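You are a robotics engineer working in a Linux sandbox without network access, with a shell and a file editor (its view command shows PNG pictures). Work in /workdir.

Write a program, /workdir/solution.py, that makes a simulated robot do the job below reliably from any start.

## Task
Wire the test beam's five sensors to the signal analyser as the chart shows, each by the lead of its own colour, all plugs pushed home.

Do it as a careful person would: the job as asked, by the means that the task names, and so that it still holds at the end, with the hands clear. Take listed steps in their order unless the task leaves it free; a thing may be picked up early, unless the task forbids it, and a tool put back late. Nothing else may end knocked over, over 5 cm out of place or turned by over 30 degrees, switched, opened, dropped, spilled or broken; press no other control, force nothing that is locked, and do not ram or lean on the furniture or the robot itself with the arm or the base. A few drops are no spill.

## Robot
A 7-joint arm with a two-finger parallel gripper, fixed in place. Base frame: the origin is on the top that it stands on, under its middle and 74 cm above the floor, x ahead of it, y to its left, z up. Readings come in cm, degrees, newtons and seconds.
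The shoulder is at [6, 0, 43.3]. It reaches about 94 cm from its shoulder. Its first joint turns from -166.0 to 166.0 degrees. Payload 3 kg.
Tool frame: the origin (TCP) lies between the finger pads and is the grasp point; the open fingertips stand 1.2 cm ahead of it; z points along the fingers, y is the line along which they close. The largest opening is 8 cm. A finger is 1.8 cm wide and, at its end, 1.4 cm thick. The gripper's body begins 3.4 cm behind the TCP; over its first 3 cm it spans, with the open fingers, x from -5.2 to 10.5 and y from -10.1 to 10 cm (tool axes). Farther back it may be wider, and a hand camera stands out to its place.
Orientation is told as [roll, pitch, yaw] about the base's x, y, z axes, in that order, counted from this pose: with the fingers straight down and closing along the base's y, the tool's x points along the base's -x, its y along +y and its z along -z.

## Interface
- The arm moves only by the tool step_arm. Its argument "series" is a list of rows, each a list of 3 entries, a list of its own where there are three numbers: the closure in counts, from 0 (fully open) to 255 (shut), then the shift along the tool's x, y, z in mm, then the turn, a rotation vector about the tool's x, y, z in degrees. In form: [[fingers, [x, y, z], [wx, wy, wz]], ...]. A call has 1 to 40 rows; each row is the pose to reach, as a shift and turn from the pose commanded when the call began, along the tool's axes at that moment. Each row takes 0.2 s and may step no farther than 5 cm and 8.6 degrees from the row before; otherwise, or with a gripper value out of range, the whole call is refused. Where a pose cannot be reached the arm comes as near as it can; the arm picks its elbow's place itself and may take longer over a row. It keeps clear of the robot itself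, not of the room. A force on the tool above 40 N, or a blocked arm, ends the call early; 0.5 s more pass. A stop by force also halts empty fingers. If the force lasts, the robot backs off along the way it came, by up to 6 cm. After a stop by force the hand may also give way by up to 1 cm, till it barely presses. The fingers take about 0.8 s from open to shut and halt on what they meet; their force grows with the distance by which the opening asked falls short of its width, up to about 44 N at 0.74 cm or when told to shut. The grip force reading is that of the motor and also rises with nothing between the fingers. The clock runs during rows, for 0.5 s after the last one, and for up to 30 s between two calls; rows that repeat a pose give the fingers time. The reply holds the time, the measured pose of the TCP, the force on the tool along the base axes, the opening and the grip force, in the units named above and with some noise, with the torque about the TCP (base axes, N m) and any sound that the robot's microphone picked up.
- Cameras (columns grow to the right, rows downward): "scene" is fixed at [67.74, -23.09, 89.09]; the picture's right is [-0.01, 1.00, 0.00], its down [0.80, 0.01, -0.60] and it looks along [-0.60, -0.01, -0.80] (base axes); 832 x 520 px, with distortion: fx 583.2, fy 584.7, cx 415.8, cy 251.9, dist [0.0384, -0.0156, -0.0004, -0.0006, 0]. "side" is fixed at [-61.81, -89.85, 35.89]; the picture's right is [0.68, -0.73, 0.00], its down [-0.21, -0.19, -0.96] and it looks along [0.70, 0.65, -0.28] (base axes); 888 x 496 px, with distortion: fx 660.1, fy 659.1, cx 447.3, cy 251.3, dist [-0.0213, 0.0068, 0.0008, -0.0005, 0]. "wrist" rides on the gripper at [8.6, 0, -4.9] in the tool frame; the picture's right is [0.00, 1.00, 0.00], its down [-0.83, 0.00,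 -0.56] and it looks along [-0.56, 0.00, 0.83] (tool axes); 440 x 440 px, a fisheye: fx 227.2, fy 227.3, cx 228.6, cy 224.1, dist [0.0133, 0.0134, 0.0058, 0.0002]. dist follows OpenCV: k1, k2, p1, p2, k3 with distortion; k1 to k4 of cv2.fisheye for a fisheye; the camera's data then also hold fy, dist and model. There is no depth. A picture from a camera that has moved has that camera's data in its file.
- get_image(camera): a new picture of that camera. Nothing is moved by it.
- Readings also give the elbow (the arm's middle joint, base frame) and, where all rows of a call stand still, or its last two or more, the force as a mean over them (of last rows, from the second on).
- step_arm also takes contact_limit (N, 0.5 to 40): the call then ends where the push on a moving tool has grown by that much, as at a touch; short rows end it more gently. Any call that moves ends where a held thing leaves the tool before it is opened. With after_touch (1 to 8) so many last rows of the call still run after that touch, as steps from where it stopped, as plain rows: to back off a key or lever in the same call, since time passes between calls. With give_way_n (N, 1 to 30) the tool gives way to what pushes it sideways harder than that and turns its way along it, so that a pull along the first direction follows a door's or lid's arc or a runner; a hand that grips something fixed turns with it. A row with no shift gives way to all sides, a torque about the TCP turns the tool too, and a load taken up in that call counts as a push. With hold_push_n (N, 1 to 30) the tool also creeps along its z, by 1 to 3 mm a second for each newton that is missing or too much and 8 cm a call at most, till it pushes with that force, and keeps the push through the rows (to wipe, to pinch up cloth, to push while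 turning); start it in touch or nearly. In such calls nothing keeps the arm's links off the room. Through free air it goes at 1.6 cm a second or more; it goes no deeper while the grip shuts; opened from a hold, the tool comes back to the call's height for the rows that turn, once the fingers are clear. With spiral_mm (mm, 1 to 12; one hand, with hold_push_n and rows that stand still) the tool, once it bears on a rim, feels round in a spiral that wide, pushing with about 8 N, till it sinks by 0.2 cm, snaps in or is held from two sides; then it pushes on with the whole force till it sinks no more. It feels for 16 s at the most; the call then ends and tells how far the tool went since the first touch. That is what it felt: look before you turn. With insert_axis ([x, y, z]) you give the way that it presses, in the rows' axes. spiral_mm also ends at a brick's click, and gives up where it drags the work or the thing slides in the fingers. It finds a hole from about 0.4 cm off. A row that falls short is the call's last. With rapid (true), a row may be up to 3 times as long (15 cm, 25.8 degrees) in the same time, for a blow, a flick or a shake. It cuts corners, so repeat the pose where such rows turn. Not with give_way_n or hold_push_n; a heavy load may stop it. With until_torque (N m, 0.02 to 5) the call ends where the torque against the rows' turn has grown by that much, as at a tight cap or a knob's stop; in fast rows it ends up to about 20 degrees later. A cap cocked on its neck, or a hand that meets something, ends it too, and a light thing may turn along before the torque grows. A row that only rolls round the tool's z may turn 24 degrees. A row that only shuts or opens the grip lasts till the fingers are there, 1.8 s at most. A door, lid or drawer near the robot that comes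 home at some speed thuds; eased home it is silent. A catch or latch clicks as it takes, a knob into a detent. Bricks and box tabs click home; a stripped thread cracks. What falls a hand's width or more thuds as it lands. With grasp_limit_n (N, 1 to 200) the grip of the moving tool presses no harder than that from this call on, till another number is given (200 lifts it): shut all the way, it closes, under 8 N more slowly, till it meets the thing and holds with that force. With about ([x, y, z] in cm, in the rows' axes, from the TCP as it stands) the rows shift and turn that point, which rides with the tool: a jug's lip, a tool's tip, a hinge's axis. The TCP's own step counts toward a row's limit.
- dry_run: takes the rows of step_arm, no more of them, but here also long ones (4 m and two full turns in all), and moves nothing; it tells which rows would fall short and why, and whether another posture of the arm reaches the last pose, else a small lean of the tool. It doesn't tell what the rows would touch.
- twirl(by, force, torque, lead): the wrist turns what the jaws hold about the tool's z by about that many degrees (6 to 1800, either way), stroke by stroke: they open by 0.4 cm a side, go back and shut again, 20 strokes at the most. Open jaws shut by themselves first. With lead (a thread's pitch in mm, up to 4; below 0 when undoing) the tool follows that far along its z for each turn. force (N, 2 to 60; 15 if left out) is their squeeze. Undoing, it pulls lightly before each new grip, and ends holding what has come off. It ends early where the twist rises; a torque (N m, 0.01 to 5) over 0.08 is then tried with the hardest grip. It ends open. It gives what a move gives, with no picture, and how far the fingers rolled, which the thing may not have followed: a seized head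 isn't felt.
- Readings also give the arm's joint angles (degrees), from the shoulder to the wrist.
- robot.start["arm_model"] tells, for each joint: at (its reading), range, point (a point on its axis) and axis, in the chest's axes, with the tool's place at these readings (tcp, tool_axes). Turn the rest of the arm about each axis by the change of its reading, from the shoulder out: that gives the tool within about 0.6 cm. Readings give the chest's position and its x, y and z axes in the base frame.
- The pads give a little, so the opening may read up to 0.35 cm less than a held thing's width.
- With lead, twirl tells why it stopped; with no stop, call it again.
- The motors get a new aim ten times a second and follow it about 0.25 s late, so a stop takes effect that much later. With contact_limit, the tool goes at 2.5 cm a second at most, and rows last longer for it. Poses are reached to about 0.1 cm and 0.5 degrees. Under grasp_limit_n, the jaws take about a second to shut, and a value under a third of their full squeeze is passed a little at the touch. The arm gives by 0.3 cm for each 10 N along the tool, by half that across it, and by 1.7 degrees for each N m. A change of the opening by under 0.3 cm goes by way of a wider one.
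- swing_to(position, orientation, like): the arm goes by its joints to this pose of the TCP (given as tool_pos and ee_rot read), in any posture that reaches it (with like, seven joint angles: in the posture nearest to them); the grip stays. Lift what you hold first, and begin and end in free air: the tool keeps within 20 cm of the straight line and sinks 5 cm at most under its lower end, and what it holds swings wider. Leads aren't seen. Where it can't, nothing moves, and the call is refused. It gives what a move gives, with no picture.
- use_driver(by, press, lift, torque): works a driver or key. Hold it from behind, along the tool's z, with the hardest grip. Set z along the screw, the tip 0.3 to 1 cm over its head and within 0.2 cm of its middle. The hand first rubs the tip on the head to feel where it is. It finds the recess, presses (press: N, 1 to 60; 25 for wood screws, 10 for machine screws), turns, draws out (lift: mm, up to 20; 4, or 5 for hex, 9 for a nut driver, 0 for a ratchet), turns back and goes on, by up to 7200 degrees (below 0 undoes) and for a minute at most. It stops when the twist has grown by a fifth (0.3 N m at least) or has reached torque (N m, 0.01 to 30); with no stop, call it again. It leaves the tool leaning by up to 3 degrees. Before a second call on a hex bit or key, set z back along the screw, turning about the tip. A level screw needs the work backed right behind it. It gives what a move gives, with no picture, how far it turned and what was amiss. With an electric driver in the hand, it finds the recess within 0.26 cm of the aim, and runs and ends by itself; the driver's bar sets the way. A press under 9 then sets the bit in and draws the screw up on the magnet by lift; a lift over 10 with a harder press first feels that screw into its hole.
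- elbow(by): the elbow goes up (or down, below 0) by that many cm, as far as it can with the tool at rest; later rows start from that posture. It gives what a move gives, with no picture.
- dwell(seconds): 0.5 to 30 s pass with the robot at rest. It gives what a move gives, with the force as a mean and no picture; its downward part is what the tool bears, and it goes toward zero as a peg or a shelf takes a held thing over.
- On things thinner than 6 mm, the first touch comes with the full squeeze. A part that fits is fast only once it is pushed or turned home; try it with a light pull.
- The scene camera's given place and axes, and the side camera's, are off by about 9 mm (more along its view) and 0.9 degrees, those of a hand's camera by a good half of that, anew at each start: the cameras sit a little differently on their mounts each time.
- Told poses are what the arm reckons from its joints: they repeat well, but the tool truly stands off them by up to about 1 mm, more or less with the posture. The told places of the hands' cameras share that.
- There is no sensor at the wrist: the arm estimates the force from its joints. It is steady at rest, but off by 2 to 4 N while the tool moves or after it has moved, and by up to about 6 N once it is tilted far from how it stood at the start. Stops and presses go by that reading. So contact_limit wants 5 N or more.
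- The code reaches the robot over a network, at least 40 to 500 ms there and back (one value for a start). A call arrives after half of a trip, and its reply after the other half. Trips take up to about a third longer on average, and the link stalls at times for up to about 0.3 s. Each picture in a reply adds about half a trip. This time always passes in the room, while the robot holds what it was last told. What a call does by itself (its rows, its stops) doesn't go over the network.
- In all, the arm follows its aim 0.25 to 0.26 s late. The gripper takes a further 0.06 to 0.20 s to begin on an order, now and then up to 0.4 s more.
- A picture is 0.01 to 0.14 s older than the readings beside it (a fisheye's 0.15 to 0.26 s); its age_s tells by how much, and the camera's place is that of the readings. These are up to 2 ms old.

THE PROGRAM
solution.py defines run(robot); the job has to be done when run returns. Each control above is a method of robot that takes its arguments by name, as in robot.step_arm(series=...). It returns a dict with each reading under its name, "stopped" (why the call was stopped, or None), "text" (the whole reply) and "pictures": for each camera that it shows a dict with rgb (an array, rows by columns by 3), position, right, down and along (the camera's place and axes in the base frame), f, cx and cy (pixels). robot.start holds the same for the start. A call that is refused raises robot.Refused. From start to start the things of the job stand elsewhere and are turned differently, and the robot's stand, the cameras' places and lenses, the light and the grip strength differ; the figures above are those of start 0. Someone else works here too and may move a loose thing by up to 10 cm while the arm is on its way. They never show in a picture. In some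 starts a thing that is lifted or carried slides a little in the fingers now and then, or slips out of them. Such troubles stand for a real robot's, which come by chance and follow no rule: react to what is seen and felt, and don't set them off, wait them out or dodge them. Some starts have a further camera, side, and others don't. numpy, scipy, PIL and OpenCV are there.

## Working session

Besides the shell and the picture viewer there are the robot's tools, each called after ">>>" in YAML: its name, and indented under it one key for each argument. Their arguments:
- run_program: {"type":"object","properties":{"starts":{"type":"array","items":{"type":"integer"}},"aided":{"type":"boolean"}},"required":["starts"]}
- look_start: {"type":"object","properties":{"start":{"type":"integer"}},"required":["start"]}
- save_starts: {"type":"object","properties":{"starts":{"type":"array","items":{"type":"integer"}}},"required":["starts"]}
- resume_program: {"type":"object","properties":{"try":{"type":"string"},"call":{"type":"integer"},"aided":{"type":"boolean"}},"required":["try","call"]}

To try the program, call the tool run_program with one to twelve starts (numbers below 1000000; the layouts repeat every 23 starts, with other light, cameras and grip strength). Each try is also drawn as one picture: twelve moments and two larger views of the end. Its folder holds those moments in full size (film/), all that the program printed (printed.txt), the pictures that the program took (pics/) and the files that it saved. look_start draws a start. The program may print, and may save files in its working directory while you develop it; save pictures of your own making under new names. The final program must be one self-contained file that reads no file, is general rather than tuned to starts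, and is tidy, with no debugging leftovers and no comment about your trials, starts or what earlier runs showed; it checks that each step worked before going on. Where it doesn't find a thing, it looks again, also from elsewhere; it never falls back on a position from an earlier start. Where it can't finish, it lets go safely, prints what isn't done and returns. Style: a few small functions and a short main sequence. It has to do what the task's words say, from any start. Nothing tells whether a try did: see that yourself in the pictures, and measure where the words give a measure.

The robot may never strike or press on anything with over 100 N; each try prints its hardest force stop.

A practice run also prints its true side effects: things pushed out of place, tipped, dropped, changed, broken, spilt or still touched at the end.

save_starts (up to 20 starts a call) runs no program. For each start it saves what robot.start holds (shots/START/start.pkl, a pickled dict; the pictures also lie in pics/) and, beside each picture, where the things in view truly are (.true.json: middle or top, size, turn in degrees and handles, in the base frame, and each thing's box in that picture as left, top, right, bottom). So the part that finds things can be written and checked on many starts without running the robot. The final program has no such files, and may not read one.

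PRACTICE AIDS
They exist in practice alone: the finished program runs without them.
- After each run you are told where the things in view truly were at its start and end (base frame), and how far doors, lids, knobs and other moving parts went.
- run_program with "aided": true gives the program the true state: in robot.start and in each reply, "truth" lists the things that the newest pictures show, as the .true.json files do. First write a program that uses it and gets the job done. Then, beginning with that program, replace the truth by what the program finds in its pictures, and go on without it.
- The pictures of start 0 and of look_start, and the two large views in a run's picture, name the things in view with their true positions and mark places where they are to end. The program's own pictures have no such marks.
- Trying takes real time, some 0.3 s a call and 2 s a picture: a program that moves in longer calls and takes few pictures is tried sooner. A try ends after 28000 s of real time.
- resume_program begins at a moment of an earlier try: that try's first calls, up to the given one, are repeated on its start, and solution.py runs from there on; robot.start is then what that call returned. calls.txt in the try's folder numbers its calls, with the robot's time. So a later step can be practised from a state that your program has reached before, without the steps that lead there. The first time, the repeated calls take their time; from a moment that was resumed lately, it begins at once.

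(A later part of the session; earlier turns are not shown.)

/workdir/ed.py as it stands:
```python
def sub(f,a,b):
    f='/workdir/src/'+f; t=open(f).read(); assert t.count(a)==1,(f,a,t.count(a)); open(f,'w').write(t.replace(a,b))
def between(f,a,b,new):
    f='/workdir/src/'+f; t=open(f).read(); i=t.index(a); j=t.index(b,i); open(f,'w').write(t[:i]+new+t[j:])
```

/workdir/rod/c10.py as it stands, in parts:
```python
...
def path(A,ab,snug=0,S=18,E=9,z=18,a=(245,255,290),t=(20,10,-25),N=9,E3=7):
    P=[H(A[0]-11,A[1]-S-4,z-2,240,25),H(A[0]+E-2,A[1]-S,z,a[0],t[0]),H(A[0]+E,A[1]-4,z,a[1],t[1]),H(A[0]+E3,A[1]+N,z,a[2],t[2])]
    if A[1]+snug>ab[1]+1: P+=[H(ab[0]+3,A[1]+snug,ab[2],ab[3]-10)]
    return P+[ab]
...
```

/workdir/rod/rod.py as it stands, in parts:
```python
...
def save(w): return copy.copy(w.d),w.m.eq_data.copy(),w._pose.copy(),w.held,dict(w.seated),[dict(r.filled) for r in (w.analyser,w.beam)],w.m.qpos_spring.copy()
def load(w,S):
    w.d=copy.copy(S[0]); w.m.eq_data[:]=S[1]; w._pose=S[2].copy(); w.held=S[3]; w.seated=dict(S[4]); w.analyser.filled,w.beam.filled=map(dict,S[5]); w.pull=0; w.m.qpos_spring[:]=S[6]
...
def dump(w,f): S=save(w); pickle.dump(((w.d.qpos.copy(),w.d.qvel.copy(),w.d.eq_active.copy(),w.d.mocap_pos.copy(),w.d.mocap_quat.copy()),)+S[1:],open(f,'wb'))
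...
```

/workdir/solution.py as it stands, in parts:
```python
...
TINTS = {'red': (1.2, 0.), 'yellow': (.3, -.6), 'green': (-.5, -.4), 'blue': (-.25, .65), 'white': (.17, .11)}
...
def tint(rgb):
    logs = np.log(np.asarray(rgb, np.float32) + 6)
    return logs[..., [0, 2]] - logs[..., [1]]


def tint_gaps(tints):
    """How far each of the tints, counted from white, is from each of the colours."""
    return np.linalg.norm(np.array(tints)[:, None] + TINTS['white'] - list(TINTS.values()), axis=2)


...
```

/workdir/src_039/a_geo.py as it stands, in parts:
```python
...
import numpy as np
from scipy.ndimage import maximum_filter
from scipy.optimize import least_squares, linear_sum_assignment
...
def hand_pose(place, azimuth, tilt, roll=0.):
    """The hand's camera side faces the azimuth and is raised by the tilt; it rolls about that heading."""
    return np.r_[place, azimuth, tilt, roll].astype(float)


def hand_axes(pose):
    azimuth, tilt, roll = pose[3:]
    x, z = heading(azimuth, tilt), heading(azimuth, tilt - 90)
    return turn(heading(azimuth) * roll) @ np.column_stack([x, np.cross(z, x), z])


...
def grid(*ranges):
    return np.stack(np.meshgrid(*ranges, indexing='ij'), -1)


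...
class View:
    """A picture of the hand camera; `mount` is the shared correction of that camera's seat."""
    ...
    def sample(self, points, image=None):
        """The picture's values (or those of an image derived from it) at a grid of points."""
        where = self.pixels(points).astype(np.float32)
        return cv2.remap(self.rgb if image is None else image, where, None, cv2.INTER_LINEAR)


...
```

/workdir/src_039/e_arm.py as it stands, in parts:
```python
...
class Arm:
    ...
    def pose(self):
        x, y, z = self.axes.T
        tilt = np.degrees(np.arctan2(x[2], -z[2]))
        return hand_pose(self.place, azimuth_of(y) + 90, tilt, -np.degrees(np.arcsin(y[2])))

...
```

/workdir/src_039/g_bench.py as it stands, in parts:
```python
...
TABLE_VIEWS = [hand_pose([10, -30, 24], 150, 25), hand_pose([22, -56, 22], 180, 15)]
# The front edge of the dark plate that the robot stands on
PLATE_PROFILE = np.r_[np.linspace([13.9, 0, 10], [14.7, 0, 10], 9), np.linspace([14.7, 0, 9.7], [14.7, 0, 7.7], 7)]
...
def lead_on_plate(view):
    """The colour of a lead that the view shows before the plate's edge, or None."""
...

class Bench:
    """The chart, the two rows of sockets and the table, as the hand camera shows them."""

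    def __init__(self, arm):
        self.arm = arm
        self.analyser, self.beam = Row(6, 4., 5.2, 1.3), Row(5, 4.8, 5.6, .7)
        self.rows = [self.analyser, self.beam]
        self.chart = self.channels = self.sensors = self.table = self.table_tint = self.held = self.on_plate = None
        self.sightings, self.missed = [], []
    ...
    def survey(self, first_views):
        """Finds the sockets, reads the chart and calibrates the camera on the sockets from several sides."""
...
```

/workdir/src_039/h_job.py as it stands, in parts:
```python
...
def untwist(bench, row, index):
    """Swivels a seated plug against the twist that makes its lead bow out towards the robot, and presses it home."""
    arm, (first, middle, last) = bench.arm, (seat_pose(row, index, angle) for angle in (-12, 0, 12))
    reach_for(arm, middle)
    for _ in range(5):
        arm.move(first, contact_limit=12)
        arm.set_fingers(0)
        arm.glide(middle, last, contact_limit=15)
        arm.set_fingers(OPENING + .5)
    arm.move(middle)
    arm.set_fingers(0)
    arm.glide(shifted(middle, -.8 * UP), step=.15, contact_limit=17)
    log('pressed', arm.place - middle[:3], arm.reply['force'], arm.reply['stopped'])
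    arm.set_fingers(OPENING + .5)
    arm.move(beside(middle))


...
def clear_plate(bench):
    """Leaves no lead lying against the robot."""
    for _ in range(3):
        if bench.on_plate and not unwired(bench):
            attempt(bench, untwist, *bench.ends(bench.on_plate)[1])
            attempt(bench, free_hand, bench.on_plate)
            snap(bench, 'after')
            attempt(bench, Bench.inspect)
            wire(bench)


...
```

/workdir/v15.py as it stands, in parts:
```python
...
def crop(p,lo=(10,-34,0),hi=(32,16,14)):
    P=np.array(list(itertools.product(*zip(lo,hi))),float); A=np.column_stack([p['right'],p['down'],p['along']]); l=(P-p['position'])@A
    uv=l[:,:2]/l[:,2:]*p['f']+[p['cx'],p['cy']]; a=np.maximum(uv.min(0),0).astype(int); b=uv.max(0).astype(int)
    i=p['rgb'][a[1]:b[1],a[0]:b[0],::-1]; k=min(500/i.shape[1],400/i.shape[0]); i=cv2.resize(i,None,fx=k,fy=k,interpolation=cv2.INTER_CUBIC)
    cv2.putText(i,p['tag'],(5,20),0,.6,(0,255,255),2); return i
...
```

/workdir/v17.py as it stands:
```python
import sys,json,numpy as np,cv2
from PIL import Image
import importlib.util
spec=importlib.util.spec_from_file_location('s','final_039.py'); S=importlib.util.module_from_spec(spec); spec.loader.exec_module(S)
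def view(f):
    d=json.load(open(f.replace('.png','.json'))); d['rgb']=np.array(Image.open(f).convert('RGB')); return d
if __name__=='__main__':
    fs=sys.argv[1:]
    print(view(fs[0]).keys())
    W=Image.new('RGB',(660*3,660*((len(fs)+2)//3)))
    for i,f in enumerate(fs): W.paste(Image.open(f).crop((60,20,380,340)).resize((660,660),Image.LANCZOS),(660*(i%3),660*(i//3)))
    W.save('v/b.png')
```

View /workdir/v/b.png

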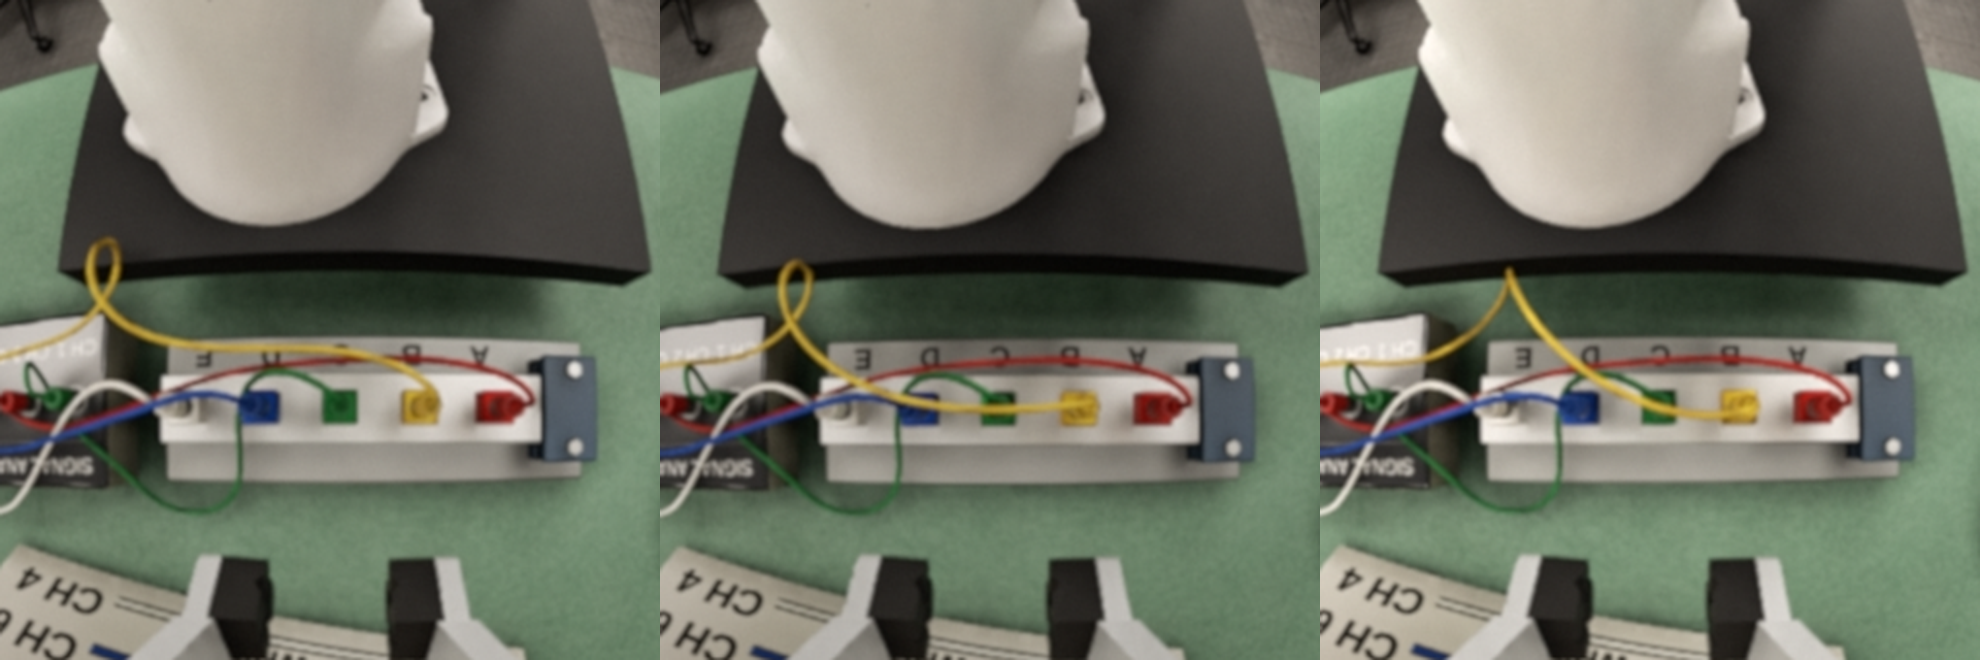

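```bash
cd /workdir && cat > k12.py <<'E'
# offline replay of the survey; collects the beam inspection views
import glob,os,pickle,sys,numpy as np
from multiprocessing import Pool
from v17 import S,view
def one(r):
    fs=sorted(glob.glob(r+'/pics/*_wrist.png'))[1:]
    it=iter(fs)
    class A:
        mount=np.zeros(6)
        def go_home(s): pass
        def glide(s,*a,**k): return True
        def look(s): return S.View(view(next(it)),s.mount)
    b=S.Bench(A()); b.survey(S.ROW_VIEWS)
    want=S.hand_pose(b.beam.pose[:3]*[1,1,0]+[5,0,24],180,35)
    cam=want[:3]+S.hand_axes(want)@[8.6,0,-4.9]
    ins=[f for f in it if np.linalg.norm(np.array(view(f)['position'])-cam)<1.5]
    return r,b.arm.mount.copy(),b.analyser.pose,b.beam.pose,b.chart,ins
if __name__=='__main__':
    rs=sorted(glob.glob('runs/03[679]_start2*'))
    with Pool(4) as p: out=p.map(one,rs)
    pickle.dump(out,open('insp.pkl','wb'))
    for o in out: print(o[0],o[1].round(2),[os.path.basename(f)[:3] for f in o[-1]])
E
nproc; time python k12.py
```

```text
2
runs/036_start2001 [ 0.19  0.2  -0.16 -0.15  0.32 -0.04] ['318']
runs/036_start2002 [ 0.11 -0.09  0.92 -0.53 -0.15 -0.09] ['355']
runs/036_start2003 [0.02 0.21 0.05 0.3  0.29 0.42] ['416']
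runs/036_start2004 [-0.61  0.01 -0.43 -0.07 -0.33 -0.24] ['334']
runs/036_start2005 [ 0.05  0.02  0.16 -0.48 -0.35  0.07] ['351']
runs/036_start2006 [-0.23  0.37 -1.1  -0.11  0.08 -0.19] ['342']
runs/036_start2007 [ 0.33  0.2   1.13 -0.07 -0.1   0.12] ['328']
runs/036_start2008 [ 0.19  0.45 -0.02  0.26 -0.2   0.24] ['326']
runs/036_start2009 [-0.21  0.17 -1.38 -0.05 -0.18 -0.04] ['362']
runs/036_start2010 [ 0.33  0.1   1.34  0.24  0.39 -0.02] ['336']
runs/036_start2011 [-0.02  0.16 -0.63 -0.17 -0.29  0.24] ['316']
runs/036_start2012 [-0.12  0.06  0.55 -0.11  0.4  -0.02] ['334']
runs/037_start2013 [ 0.56  0.28 -0.55 -0.14 -0.19 -0.17] ['332', '366', '401']
runs/037_start2014 [ 0.1  -0.24  0.14  0.14  0.56  0.46] ['333']
runs/037_start2015 [-0.45 -0.08  0.37 -0.01 -0.34  0.13] ['339']
runs/037_start2016 [ 0.2  -0.32  0.36  0.14 -0.57 -0.1 ] ['328']
runs/037_start2017 [-0.11 -0.26 -0.11 -0.05  0.23 -0.04] ['323']
runs/037_start2018 [-0.    0.02  0.11  0.16  0.25  0.2 ] ['375']
runs/037_start2019 [-0.57 -0.3  -0.96  0.19 -0.25 -0.37] ['353']
runs/037_start2020 [ 0.24  0.04 -1.42 -0.06 -0.4  -0.08] ['355']
runs/037_start2021 [-0.13  0.03  0.13 -0.57 -0.2  -0.41] ['329']
runs/037_start2022 [ 0.2   0.1   0.1  -0.02 -0.13  0.58] ['335']
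runs/037_start2023 [-0.33  0.39  0.34 -0.06 -0.11 -0.24] ['438']
runs/037_start2041 [-0.08 -0.38  0.31 -0.38  0.19  0.09] ['352']
runs/039_start2058 [ 0.57  0.17  0.28  0.36 -0.59  0.21] ['330']
runs/039_start2059 [ 0.53 -0.46  0.73 -0.1  -0.38 -0.37] ['316']
runs/039_start2060 [ 0.5   0.27 -0.1  -0.32 -0.17 -0.06] ['375', '414', '453']
runs/039_start2061 [-0.4   0.33  0.39  0.55 -0.01 -0.14] ['354']
runs/039_start2062 [ 0.35  0.23 -0.23 -0.5   0.51 -0.03] ['315']
runs/039_start2063 [ 0.05  0.32 -0.95  0.12  0.07  0.24] ['349']
runs/039_start2064 [ 0.46 -0.27  0.68 -0.38 -0.01  0.12] ['355']
runs/039_start2065 [-0.03  0.18  0.24  0.16 -0.13  0.01] ['340']
runs/039_start2066 [-0.04 -0.27  0.62 -0.16  0.35  0.04] ['341']
runs/039_start2067 [ 0.29  0.05  0.18 -0.24  0.04 -0.41] ['317']
runs/039_start2068 [-0.01  0.18  0.58 -0.31  0.31 -0.08] ['463']
runs/039_start2069 [ 0.36 -0.5  -0.3  -0.21  0.23  0.18] ['335']
real	1m13.997s
user	2m2.590s
sys	0m14.660s
```

```bash
cd /workdir && cat > k13.py <<'E'
import pickle,os,numpy as np,cv2
from PIL import Image
from v17 import S,view
out=pickle.load(open('insp.pkl','rb'))
prof=np.r_[np.linspace([13.9,0,10],[14.7,0,10],9),np.linspace([14.7,0,9.7],[14.7,0,6.1],13)]
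E=prof[:,None]+np.linspace([0,-12.4,0],[0,6,0],185)
tiles=[]
for r,m,a,b,c,ins in out:
    for f in ins:
        v=S.View(view(f),m); rgb=v.sample(E)
        plate=np.percentile(rgb[:6],82,(0,1))
        old=((rgb+6)/(plate+6)).max(2)>1.6
        row=np.percentile(rgb,70,1,keepdims=True)
        ratio=((rgb+6)/(np.maximum(row,0)+6)).max(2)
        print(r[-4:],os.path.basename(f)[:3],'old',old[:16].sum(),S.lead_on_plate(v),'plate',plate.round(),'rowmax',' '.join('%.1f'%x for x in ratio.max(1)[6:]))
        t=np.clip(rgb*2,0,255).astype(np.uint8); t=cv2.resize(t,None,fx=3,fy=3,interpolation=0); t[48,::6]=255; cv2.putText(t,r[-4:],(450,15),0,.5,(255,255,255)); tiles.append(np.pad(t,((0,4),(0,4),(0,0))))
while len(tiles)%3: tiles.append(0*tiles[0])
Image.fromarray(np.vstack([np.hstack(tiles[i:i+3]) for i in range(0,len(tiles),3)])).save('v/b.png')
E
python k13.py
```

```text
2001 318 old 0 None plate [55. 55. 55.] rowmax 1.5 2.1 1.7 1.4 1.4 1.4 1.3 1.3 1.3 1.3 1.3 1.5 1.7 1.7 1.2 1.3
2002 355 old 0 None plate [67. 65. 64.] rowmax 1.1 1.2 1.7 1.7 1.7 1.6 1.5 1.6 1.8 1.4 1.4 1.4 1.2 1.1 1.1 1.1
2003 416 old 0 None plate [46. 46. 47.] rowmax 1.5 1.4 1.3 1.4 1.4 1.4 1.3 1.4 1.4 1.4 1.5 1.2 1.2 1.2 1.1 1.2
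2004 334 old 0 None plate [56. 53. 50.] rowmax 1.5 1.4 1.4 1.3 1.2 1.3 1.3 1.4 1.3 1.4 1.4 1.3 1.4 1.2 1.1 1.1
2005 351 old 0 None plate [98. 97. 93.] rowmax 1.2 1.2 1.3 1.3 1.3 1.1 1.1 1.2 1.2 1.2 1.2 1.2 1.2 1.2 1.1 1.2
2006 342 old 0 None plate [61. 61. 62.] rowmax 1.1 1.2 1.2 1.4 1.4 1.3 1.2 1.2 1.2 1.2 1.3 1.4 1.3 1.3 1.2 1.2
2007 328 old 0 None plate [53. 51. 49.] rowmax 1.2 1.1 1.1 1.3 1.2 1.2 1.2 1.3 1.2 1.2 1.2 1.3 1.3 1.2 1.2 1.1
2008 326 old 0 None plate [70. 67. 63.] rowmax 1.3 1.3 1.2 1.2 1.1 1.1 1.2 1.2 1.2 1.1 1.1 1.3 1.2 1.3 1.3 1.4
2009 362 old 0 None plate [74. 73. 75.] rowmax 1.1 1.2 1.2 1.2 1.1 1.2 1.1 1.2 1.1 1.1 1.2 1.2 1.1 1.2 1.1 1.2
2010 336 old 0 None plate [80. 80. 76.] rowmax 1.1 1.1 1.2 1.2 1.2 1.1 1.2 1.2 1.2 1.2 1.2 1.8 1.5 1.4 1.3 1.4
2011 316 old 0 None plate [52. 53. 53.] rowmax 1.3 1.4 1.3 1.3 1.3 1.3 1.3 1.3 1.4 1.6 1.4 1.3 1.2 1.2 1.2 1.2
2012 334 old 0 None plate [63. 60. 58.] rowmax 1.3 1.2 1.3 1.2 1.2 1.3 1.2 1.2 1.3 1.2 1.5 1.5 1.3 1.4 1.4 1.5
2013 332 old 37 yellow plate [64. 66. 70.] rowmax 2.4 5.1 11.2 12.8 13.5 13.0 13.7 14.5 15.2 16.1 14.0 6.3 3.3 2.4 2.2 2.3
2013 366 old 36 yellow plate [63. 64. 67.] rowmax 2.6 4.6 10.5 13.4 13.0 13.9 13.1 13.4 14.4 14.1 12.8 6.7 3.4 2.2 2.1 2.1
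2013 401 old 0 None plate [65. 69. 75.] rowmax 1.3 1.4 1.5 1.2 1.2 1.1 1.1 1.2 1.3 1.2 1.4 1.3 1.2 1.2 1.2 1.1
2014 333 old 0 None plate [35. 34. 33.] rowmax 1.4 1.2 1.1 1.1 1.1 1.1 1.1 1.1 1.1 1.2 1.1 1.3 1.3 1.3 1.3 1.3
2015 339 old 0 None plate [93. 90. 83.] rowmax 1.2 1.2 1.2 1.3 1.3 1.3 1.4 1.4 1.4 1.4 1.3 1.2 1.2 1.2 1.2 1.2
2016 328 old 0 None plate [60. 58. 58.] rowmax 1.2 1.2 1.2 1.3 1.3 1.3 1.3 1.3 1.3 1.3 1.4 1.4 1.3 1.2 1.2 1.2
2017 323 old 0 None plate [110. 105.  98.] rowmax 1.2 1.3 1.3 1.3 1.4 1.4 1.2 1.3 1.3 1.4 1.4 1.3 1.2 1.2 1.1 1.1
2018 375 old 0 None plate [37. 34. 34.] rowmax 1.8 1.6 1.3 1.3 1.2 1.2 1.2 1.2 1.2 1.2 1.2 1.2 1.2 1.2 1.4 1.3
2019 353 old 0 None plate [77. 81. 88.] rowmax 1.3 1.3 1.2 1.2 1.1 1.1 1.2 1.1 1.2 1.3 1.4 1.5 1.5 1.5 1.4 1.4
2020 355 old 0 None plate [55. 52. 47.] rowmax 1.2 1.2 1.2 1.3 1.2 1.2 1.2 1.3 1.2 1.2 1.4 1.2 1.2 1.2 1.2 1.2
2021 329 old 0 None plate [51. 51. 50.] rowmax 1.2 1.1 1.3 1.4 1.4 1.3 1.3 1.3 1.4 1.3 1.4 1.5 1.3 1.3 1.4 1.3
2022 335 old 0 None plate [56. 54. 53.] rowmax 1.2 1.2 1.3 1.4 1.4 1.4 1.5 1.4 1.3 1.3 1.3 1.4 1.6 1.3 1.2 1.2
2023 438 old 0 None plate [65. 62. 59.] rowmax 1.2 1.3 1.4 1.4 1.3 1.2 1.3 1.3 1.3 1.2 1.3 1.4 1.3 1.2 1.1 1.1
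2041 352 old 0 None plate [60. 65. 67.] rowmax 1.2 1.2 1.2 1.3 1.3 1.3 1.2 1.3 1.3 1.3 1.3 1.7 1.4 1.4 1.5 1.4
2058 330 old 0 None plate [60. 58. 57.] rowmax 1.1 1.2 1.2 1.3 1.2 1.2 1.2 1.2 1.2 1.2 1.4 1.6 1.5 1.4 1.4 1.4
2059 316 old 0 None plate [57. 53. 47.] rowmax 1.1 1.2 1.2 1.2 1.2 1.3 1.3 1.5 1.4 1.3 1.4 1.4 1.3 1.2 1.2 1.1
2060 375 old 202 yellow plate [56. 51. 44.] rowmax 3.4 3.7 4.5 6.7 9.6 10.5 10.3 10.3 10.3 10.7 10.8 8.9 5.4 3.6 2.4 2.1
2060 414 old 74 yellow plate [56. 53. 49.] rowmax 2.1 2.6 3.1 4.7 7.2 8.7 9.4 9.3 9.8 9.9 9.7 6.6 4.1 2.9 2.3 2.1
2060 453 old 3 None plate [64. 61. 57.] rowmax 1.1 1.2 1.2 1.3 1.3 1.2 1.9 3.2 4.7 5.9 6.8 6.1 4.2 2.8 2.2 2.0
2061 354 old 0 None plate [56. 54. 51.] rowmax 1.5 1.6 1.5 1.2 1.3 1.3 1.3 1.3 1.3 1.3 1.3 1.3 1.2 1.2 1.1 1.2
2062 315 old 0 None plate [52. 54. 55.] rowmax 1.2 1.3 1.6 1.4 1.4 1.4 1.3 1.2 1.3 1.3 1.5 1.4 1.3 1.2 1.2 1.2
2063 349 old 0 None plate [56. 54. 51.] rowmax 1.1 1.2 1.1 1.4 1.2 1.2 1.2 1.3 1.2 1.2 1.2 1.3 1.6 1.3 1.2 1.1
2064 355 old 0 None plate [75. 77. 79.] rowmax 1.1 1.3 1.3 1.2 1.2 1.2 1.2 1.2 1.2 1.3 1.2 1.4 1.2 1.3 1.4 1.5
2065 340 old 0 None plate [55. 54. 50.] rowmax 1.1 1.2 1.2 1.4 1.4 1.3 1.3 1.3 1.4 1.2 1.2 1.2 1.3 1.4 1.4 1.5
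2066 341 old 0 None plate [49. 48. 44.] rowmax 1.2 1.3 1.4 1.3 1.2 1.2 1.2 1.3 1.2 1.3 1.3 1.4 1.3 1.2 1.2 1.2
2067 317 old 0 None plate [54. 53. 51.] rowmax 1.1 1.1 1.2 1.2 1.2 1.2 1.1 1.1 1.1 1.2 1.2 1.3 1.2 1.2 1.2 1.2
2068 463 old 0 None plate [74. 74. 74.] rowmax 1.2 1.4 1.2 1.3 1.2 1.3 1.3 1.3 1.2 1.2 1.3 1.3 1.3 1.4 1.2 1.2
2069 335 old 0 None plate [29. 27. 27.] rowmax 1.4 1.9 2.9 2.4 2.2 2.1 2.1 2.0 2.3 1.8 1.5 1.4 1.3 1.2 1.2 1.2
```

View /workdir/v/b.png

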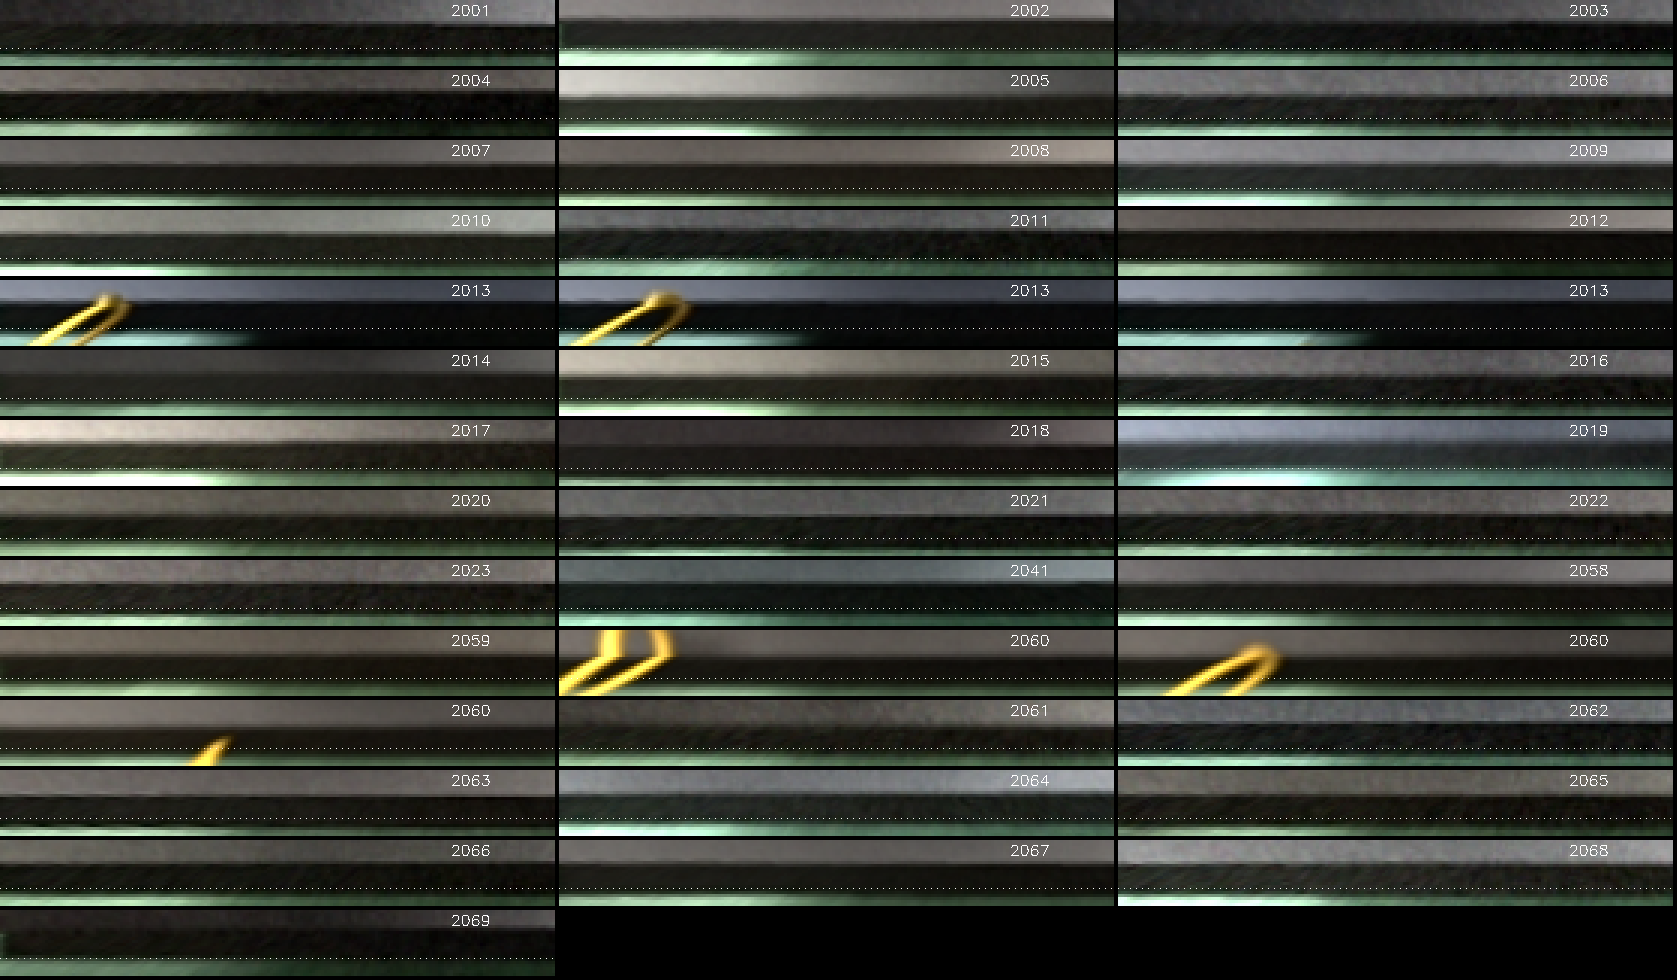

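```bash
cd /workdir && python - <<'E'
from ed import *
between('g_bench.py','# The front edge of the dark plate','class Bench:','''# The dark plate that the robot stands on: points on its top, and on its front face
PLATE_TOP = grid(np.arange(13.5, 14.3, .2), np.arange(-12, 6, .2), [10])[:, :, 0]
PLATE_FACE = grid([14.7], np.arange(-12.3, 6, .1), np.arange(6.7, 9.8, .3))[0]


def lead_on_plate(view):
    """The colour of a lead that the view shows before the plate's face, or None."""
    rgb = view.sample(PLATE_FACE)
    face = median_filter(rgb, (81, 1, 1), mode='nearest')
    lead = rgb[((rgb + 6) / (face + 6)).max(2) > 1.9]
    if len(lead) < 6:
        return None
    grey = np.median(tint(view.sample(PLATE_TOP)), (0, 1))
    return list(TINTS)[tint_gaps([np.median(tint(lead), 0) - grey]).argmin()]


''')
sub('a_geo.py','from scipy.ndimage import maximum_filter','from scipy.ndimage import maximum_filter, median_filter')
sub('h_job.py','''    for _ in range(3):
        if bench.on_plate''','''    for _ in range(5):
        if bench.on_plate''')
E
python fin.py; cp solution.py cand.py; cp final_039.py solution.py
cat > k14.py <<'E'
import pickle,os,numpy as np
from v17 import view
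import cand as S
for r,m,a,b,c,ins in pickle.load(open('insp.pkl','rb')):
    for f in ins:
        v=S.View(view(f),m); rgb=v.sample(S.PLATE_FACE); face=S.median_filter(rgb,(81,1,1),mode='nearest'); q=((rgb+6)/(face+6)).max(2)
        print(r[-4:],os.path.basename(f)[:3],S.lead_on_plate(v),(q>1.9).sum(),'%.2f %.2f'%(q.max(),np.sort(q.ravel())[-6]),face.mean().round(),end=' | ')
E
python k14.py; echo; cat src/z_dev.py; cat mk.sh; ls runs/039_start2068/pics | grep png | tr '\n' ' '
```

```text
1282 lines; longest 120
2001 318 None 0 1.77 1.41 13.0 | 2002 355 None 0 1.20 1.13 30.0 | 2003 416 None 0 1.43 1.38 15.0 | 2004 334 None 0 1.85 1.67 13.0 | 2005 351 None 0 1.20 1.14 24.0 | 2006 342 None 0 1.42 1.35 18.0 | 2007 328 None 0 1.33 1.27 15.0 | 2008 326 None 0 1.25 1.23 18.0 | 2009 362 None 0 1.20 1.15 27.0 | 2010 336 None 0 1.27 1.24 22.0 | 2011 316 None 0 1.70 1.58 21.0 | 2012 334 None 0 1.23 1.20 14.0 | 2013 332 yellow 142 15.94 12.83 12.0 | 2013 366 yellow 134 16.91 13.81 11.0 | 2013 401 None 0 1.31 1.25 13.0 | 2014 333 None 0 1.32 1.27 19.0 | 2015 339 None 0 1.23 1.20 23.0 | 2016 328 None 0 1.41 1.38 16.0 | 2017 323 None 0 1.42 1.31 30.0 | 2018 375 None 0 1.31 1.20 14.0 | 2019 353 None 0 1.24 1.23 36.0 | 2020 355 None 0 1.38 1.31 18.0 | 2021 329 None 0 1.61 1.45 12.0 | 2022 335 None 0 1.53 1.45 15.0 | 2023 438 None 0 1.74 1.45 20.0 | 2041 352 None 0 1.46 1.37 16.0 | 2058 330 None 0 1.21 1.19 17.0 | 2059 316 None 0 1.37 1.32 17.0 | 2060 375 yellow 163 9.81 8.95 17.0 | 2060 414 yellow 203 8.98 8.72 14.0 | 2060 453 yellow 51 7.12 6.10 17.0 | 2061 354 None 0 1.36 1.32 18.0 | 2062 315 None 0 1.59 1.46 17.0 | 2063 349 None 0 1.63 1.52 13.0 | 2064 355 None 0 1.24 1.20 25.0 | 2065 340 None 0 1.43 1.38 13.0 | 2066 341 None 0 1.49 1.37 14.0 | 2067 317 None 0 1.26 1.22 16.0 | 2068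 463 None 0 1.39 1.33 23.0 | 2069 335 None 0 1.42 1.32 14.0 | 


import pickle, time, traceback
np.set_printoptions(suppress=True, linewidth=250, precision=2, legacy='1.25')
_f = open('log.txt', 'w'); _T = time.time(); _S = {'t': 0, 'pics': [], 'n': 0, 'tag': 'white 0'}
def log(*a):
    a = [round(float(x), 2) if isinstance(x, (float, np.floating)) else x for x in a]
    print(f"[{_S['t']:.0f} c{_S['n']} p{len(_S['pics'])}]", *a, file=_f, flush=True)
    if a[0] == '===': _S['tag'] = f'{a[1]} {a[2]}'
class _Robot:
    def __init__(s, r): s.r = r; s.start = r.start; s.Refused = r.Refused; s.last = r.start; s.calls = open('moves.txt', 'w')
    def __getattr__(s, name):
        def call(**kw):
            _S['n'] += 1
            if _S['t'] > LIMIT: raise SystemError('time limit')
            r = getattr(s.r, name)(**kw)
            _S['t'] = r.get('t', _S['t'])
            if name == 'get_image':
                p = dict(r['pictures'][kw['camera']]); p.update(cam=kw['camera'], truth=r.get('truth'), tag=f"{len(_S['pics'])} {_S['tag']}", width=s.last['width'], tool=(s.last['tool_pos'], s.last['ee_rot']), t=_S['t'])
                _S['pics'].append(p)
            else:
                s.last = r
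                extra = [l for l in r['text'].split('\n') if 'heard' in l]
                print(_S['n'], name, {k: v for k, v in kw.items() if k not in ('series', 'like', 'orientation', 'position')} or '', r['t'], r['tool_pos'], r['ee_rot'], r['force'], r['width'], [round(q) for q in r['joint angles']], r['stopped'] or '', extra or '', file=s.calls, flush=True)
                if r['stopped'] and 'contact_limit' not in kw or extra and 'snap' not in extra[0]: log('NOTE', name, r['stopped'], extra)
            return r
        return call
def snap(bench, tag):
    keep = _S['tag']; _S['tag'] = keep + ' ' + tag
    r = bench.arm.robot.get_image(camera='scene') if tag in SNAPS else None
    _S['tag'] = keep
    if r and r.get('truth'): log(tag, bench.arm.pose, [(t['centre'], t.get('tilt'), t.get('top_z')) for t in r['truth'] if t['name'].startswith(keep.split()[0])])
SNAPS = ('after', 'end'); LIMIT = 1500
_run = run
def run(robot):
    try: _run(_Robot(robot))
    except Exception: log('CRASH', traceback.format_exc())
    finally:
        pickle.dump(_S['pics'], open('log.pkl', 'wb')); log('real', time.time() - _T)
cat src/[a-z]_*.py > solution.py && python -c "import ast;ast.parse(open('solution.py').read())" && wc -l solution.py
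000_scene.png 000_side.png 000_wrist.png 006_wrist.png 010_wrist.png 013_wrist.png 017_wrist.png 021_wrist.png 025_wrist.png 029_wrist.png 033_wrist.png 048_wrist.png 061_wrist.png 070_wrist.png 084_wrist.png 088_wrist.png 099_wrist.png 111_wrist.png 114_wrist.png 127_wrist.png 139_wrist.png 147_wrist.png 157_wrist.png 169_wrist.png 172_wrist.png 183_wrist.png 190_wrist.png 200_wrist.png 208_wrist.png 218_wrist.png 229_wrist.png 232_wrist.png 243_wrist.png 250_wrist.png 260_wrist.png 268_wrist.png 278_wrist.png 289_wrist.png 292_wrist.png 303_wrist.png 309_wrist.png 318_wrist.png 324_wrist.png 330_wrist.png 341_wrist.png 348_wrist.png 359_wrist.png 365_wrist.png 378_wrist.png 385_wrist.png 399_wrist.png 406_wrist.png 416_wrist.png 422_wrist.png 434_wrist.png 441_wrist.png 450_wrist.png 460_wrist.png 463_wrist.png 
```

View /workdir/runs/039_start2068/film.png

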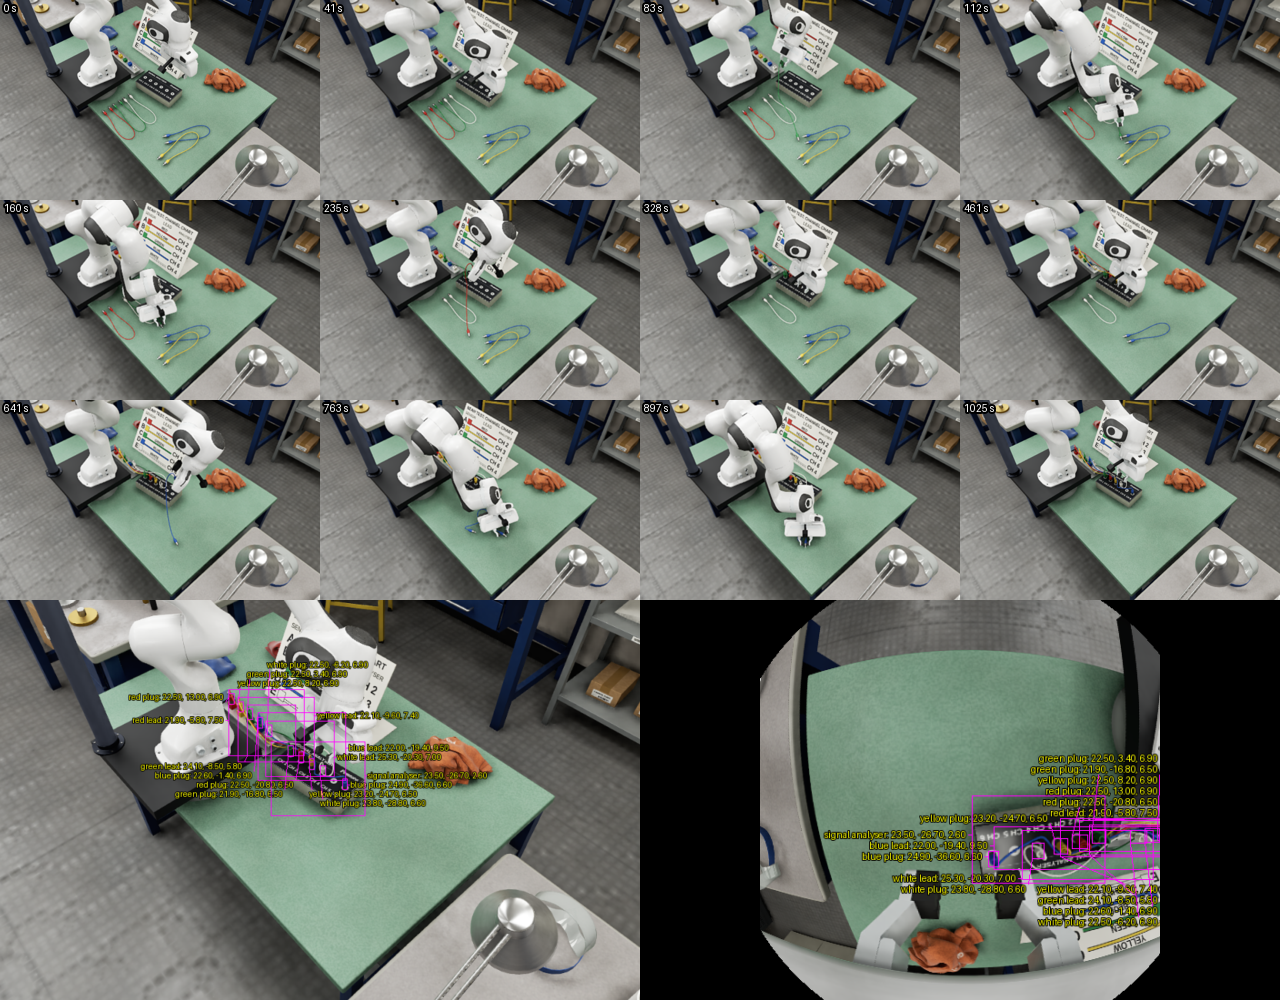

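```bash
cd /workdir && python - <<'E'
from ed import *
sub('g_bench.py','.max(2) > 1.9]','.max(2) > 2.1]')
from PIL import Image,ImageDraw
ns=[61,70,84,88,99,292,303,309,318,324,330,341,348,359,365,378,385,399,406,416]
W=Image.new('RGB',(400*5,400*4))
for i,n in enumerate(ns):
    im=Image.open(f'runs/039_start2068/pics/{n:03d}_wrist.png').convert('RGB').crop((20,20,420,420)); ImageDraw.Draw(im).text((5,5),str(n),fill='yellow'); W.paste(im,(400*(i%5),400*(i//5)))
W.save('v/b.png')
E
sed -n 50,90p runs/039_start2068/calls.txt | tr '\n' ';'
```

```text
50 119.5 s step_arm;51 121.2 s step_arm;52 122.3 s dwell;53 122.3 s get_image;54 124.4 s step_arm;55 127.3 s step_arm;56 128.7 s step_arm;57 130.0 s step_arm;58 131.8 s step_arm;59 134.1 s step_arm;60 135.7 s step_arm;61 141.9 s step_arm;62 144.7 s step_arm;63 145.8 s dwell;64 145.8 s get_image;65 151.9 s step_arm;66 153.0 s dwell;67 153.0 s get_image;68 155.1 s step_arm;69 159.0 s step_arm;70 160.4 s step_arm;71 161.7 s step_arm;72 165.9 s step_arm;73 167.0 s elbow;74 174.9 s step_arm;75 176.0 s dwell;76 176.0 s get_image;77 178.1 s step_arm;78 180.1 s step_arm;79 184.3 s step_arm;80 185.7 s step_arm;81 187.0 s step_arm;82 192.0 s step_arm;83 197.0 s step_arm;84 198.4 s swing_to;85 199.5 s dwell;86 199.5 s get_image;87 206.2 s step_arm;88 207.3 s dwell;89 207.3 s get_image;90 209.3 s step_arm;
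```

View /workdir/v/b.png

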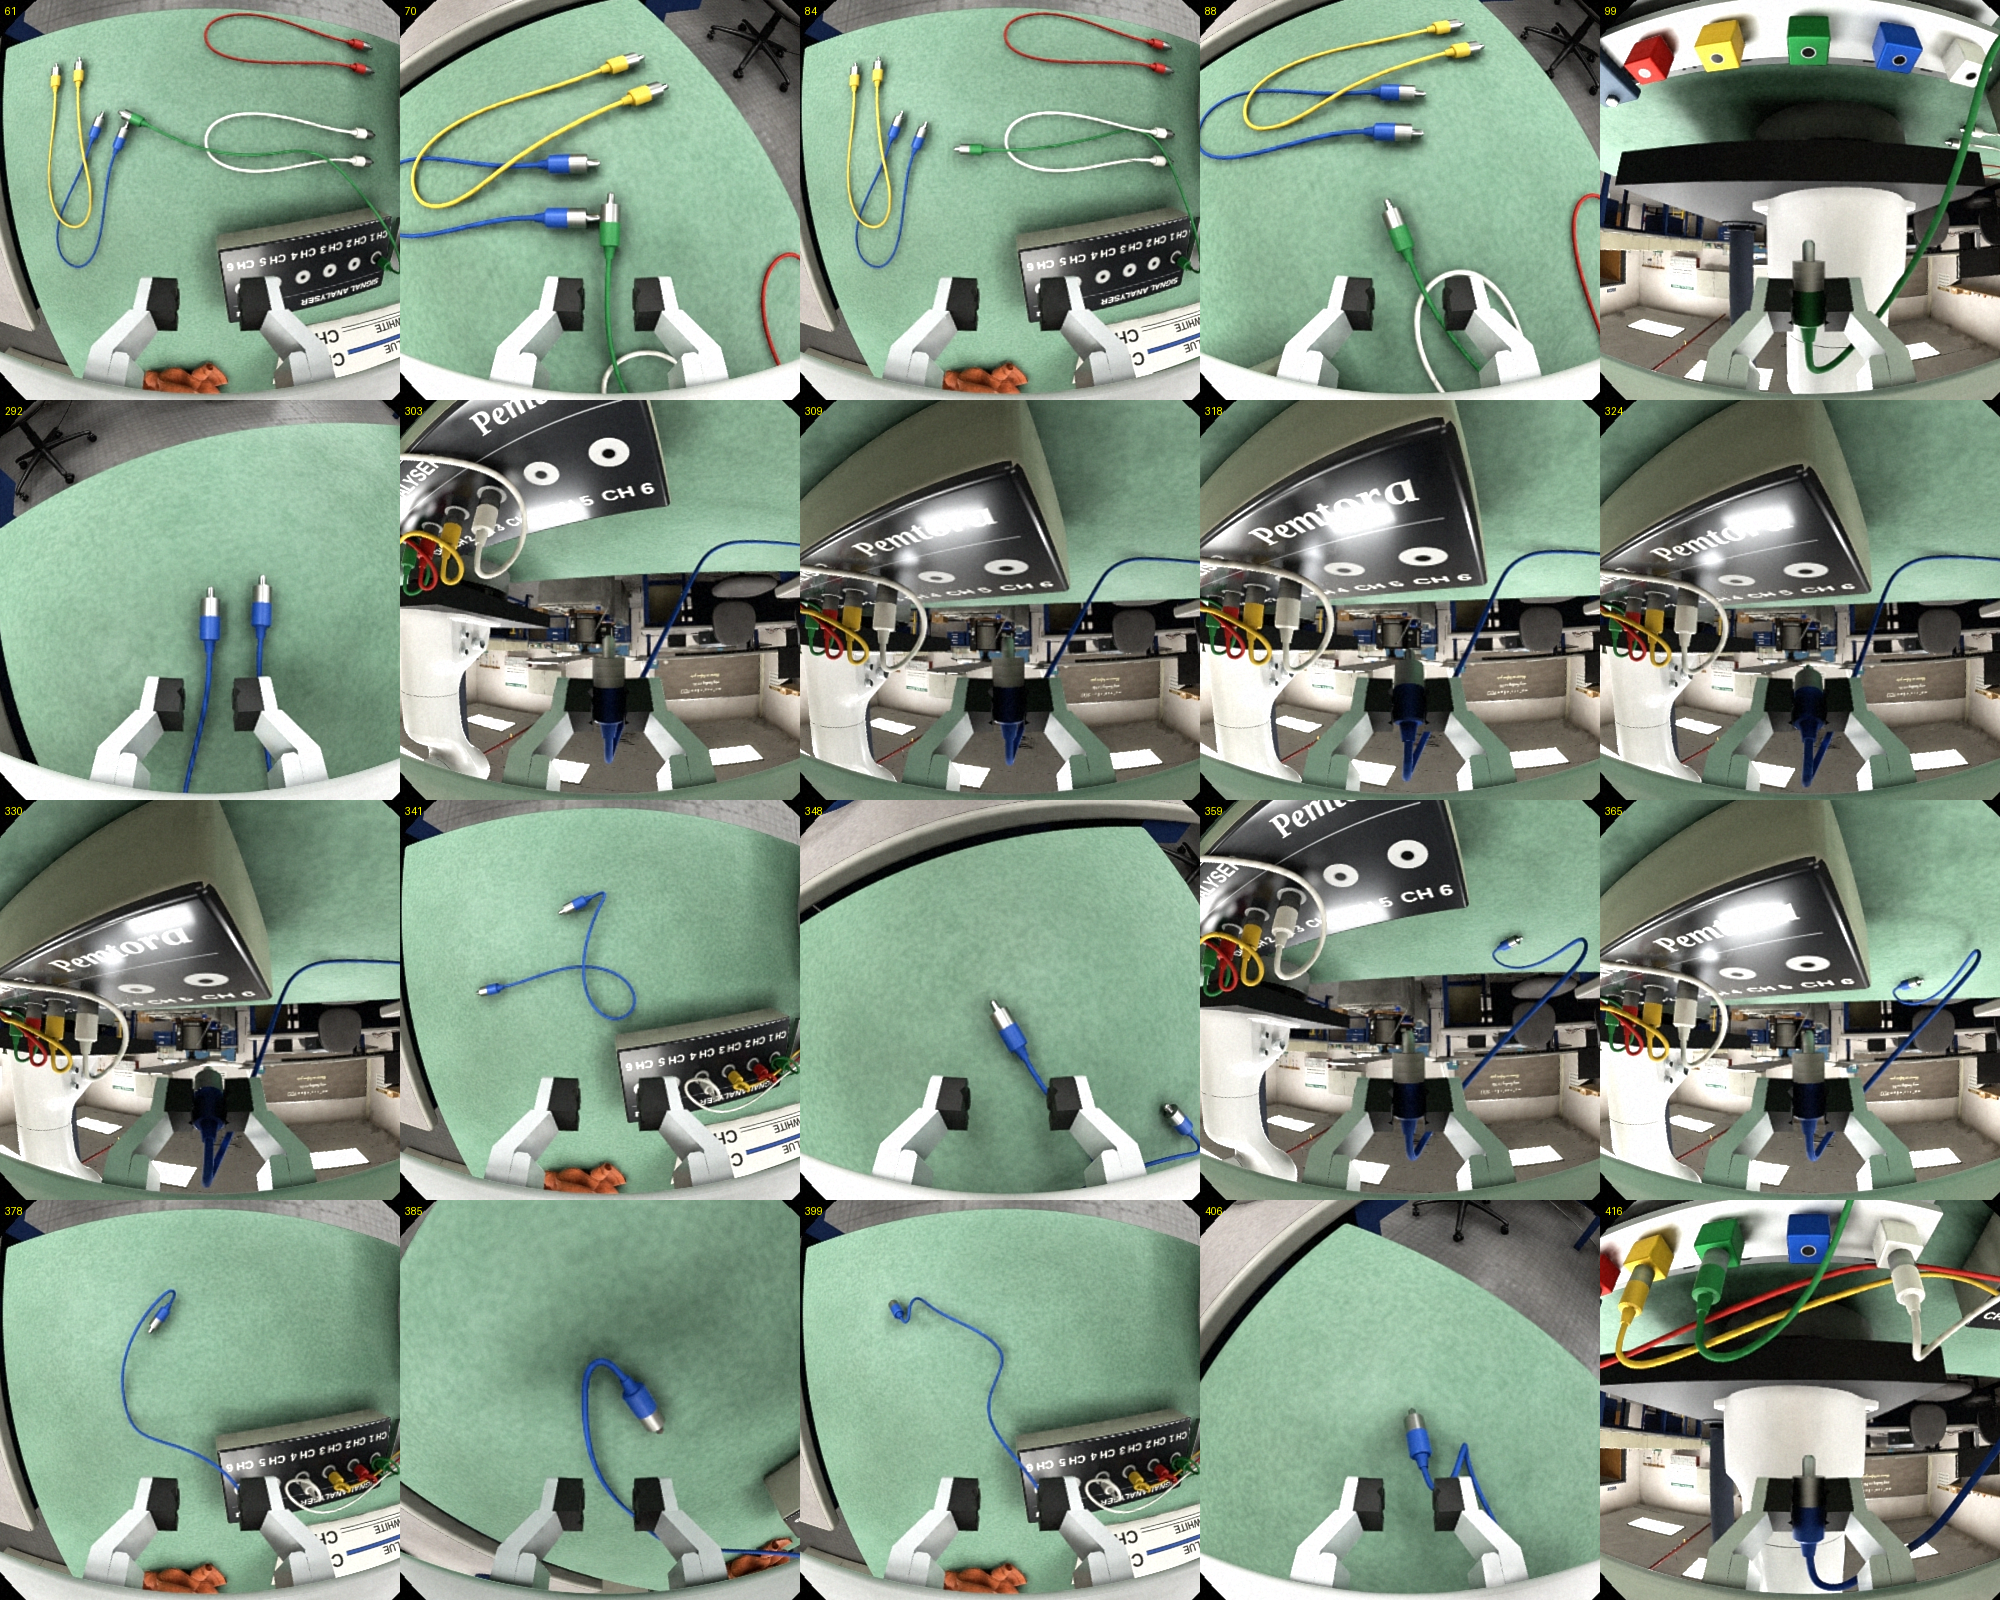

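```bash
cd /workdir && sed -i "s/^SNAPS = ('after', 'end')/SNAPS = ()/" src/z_dev.py && sh mk.sh
```

```text
1349 solution.py
```

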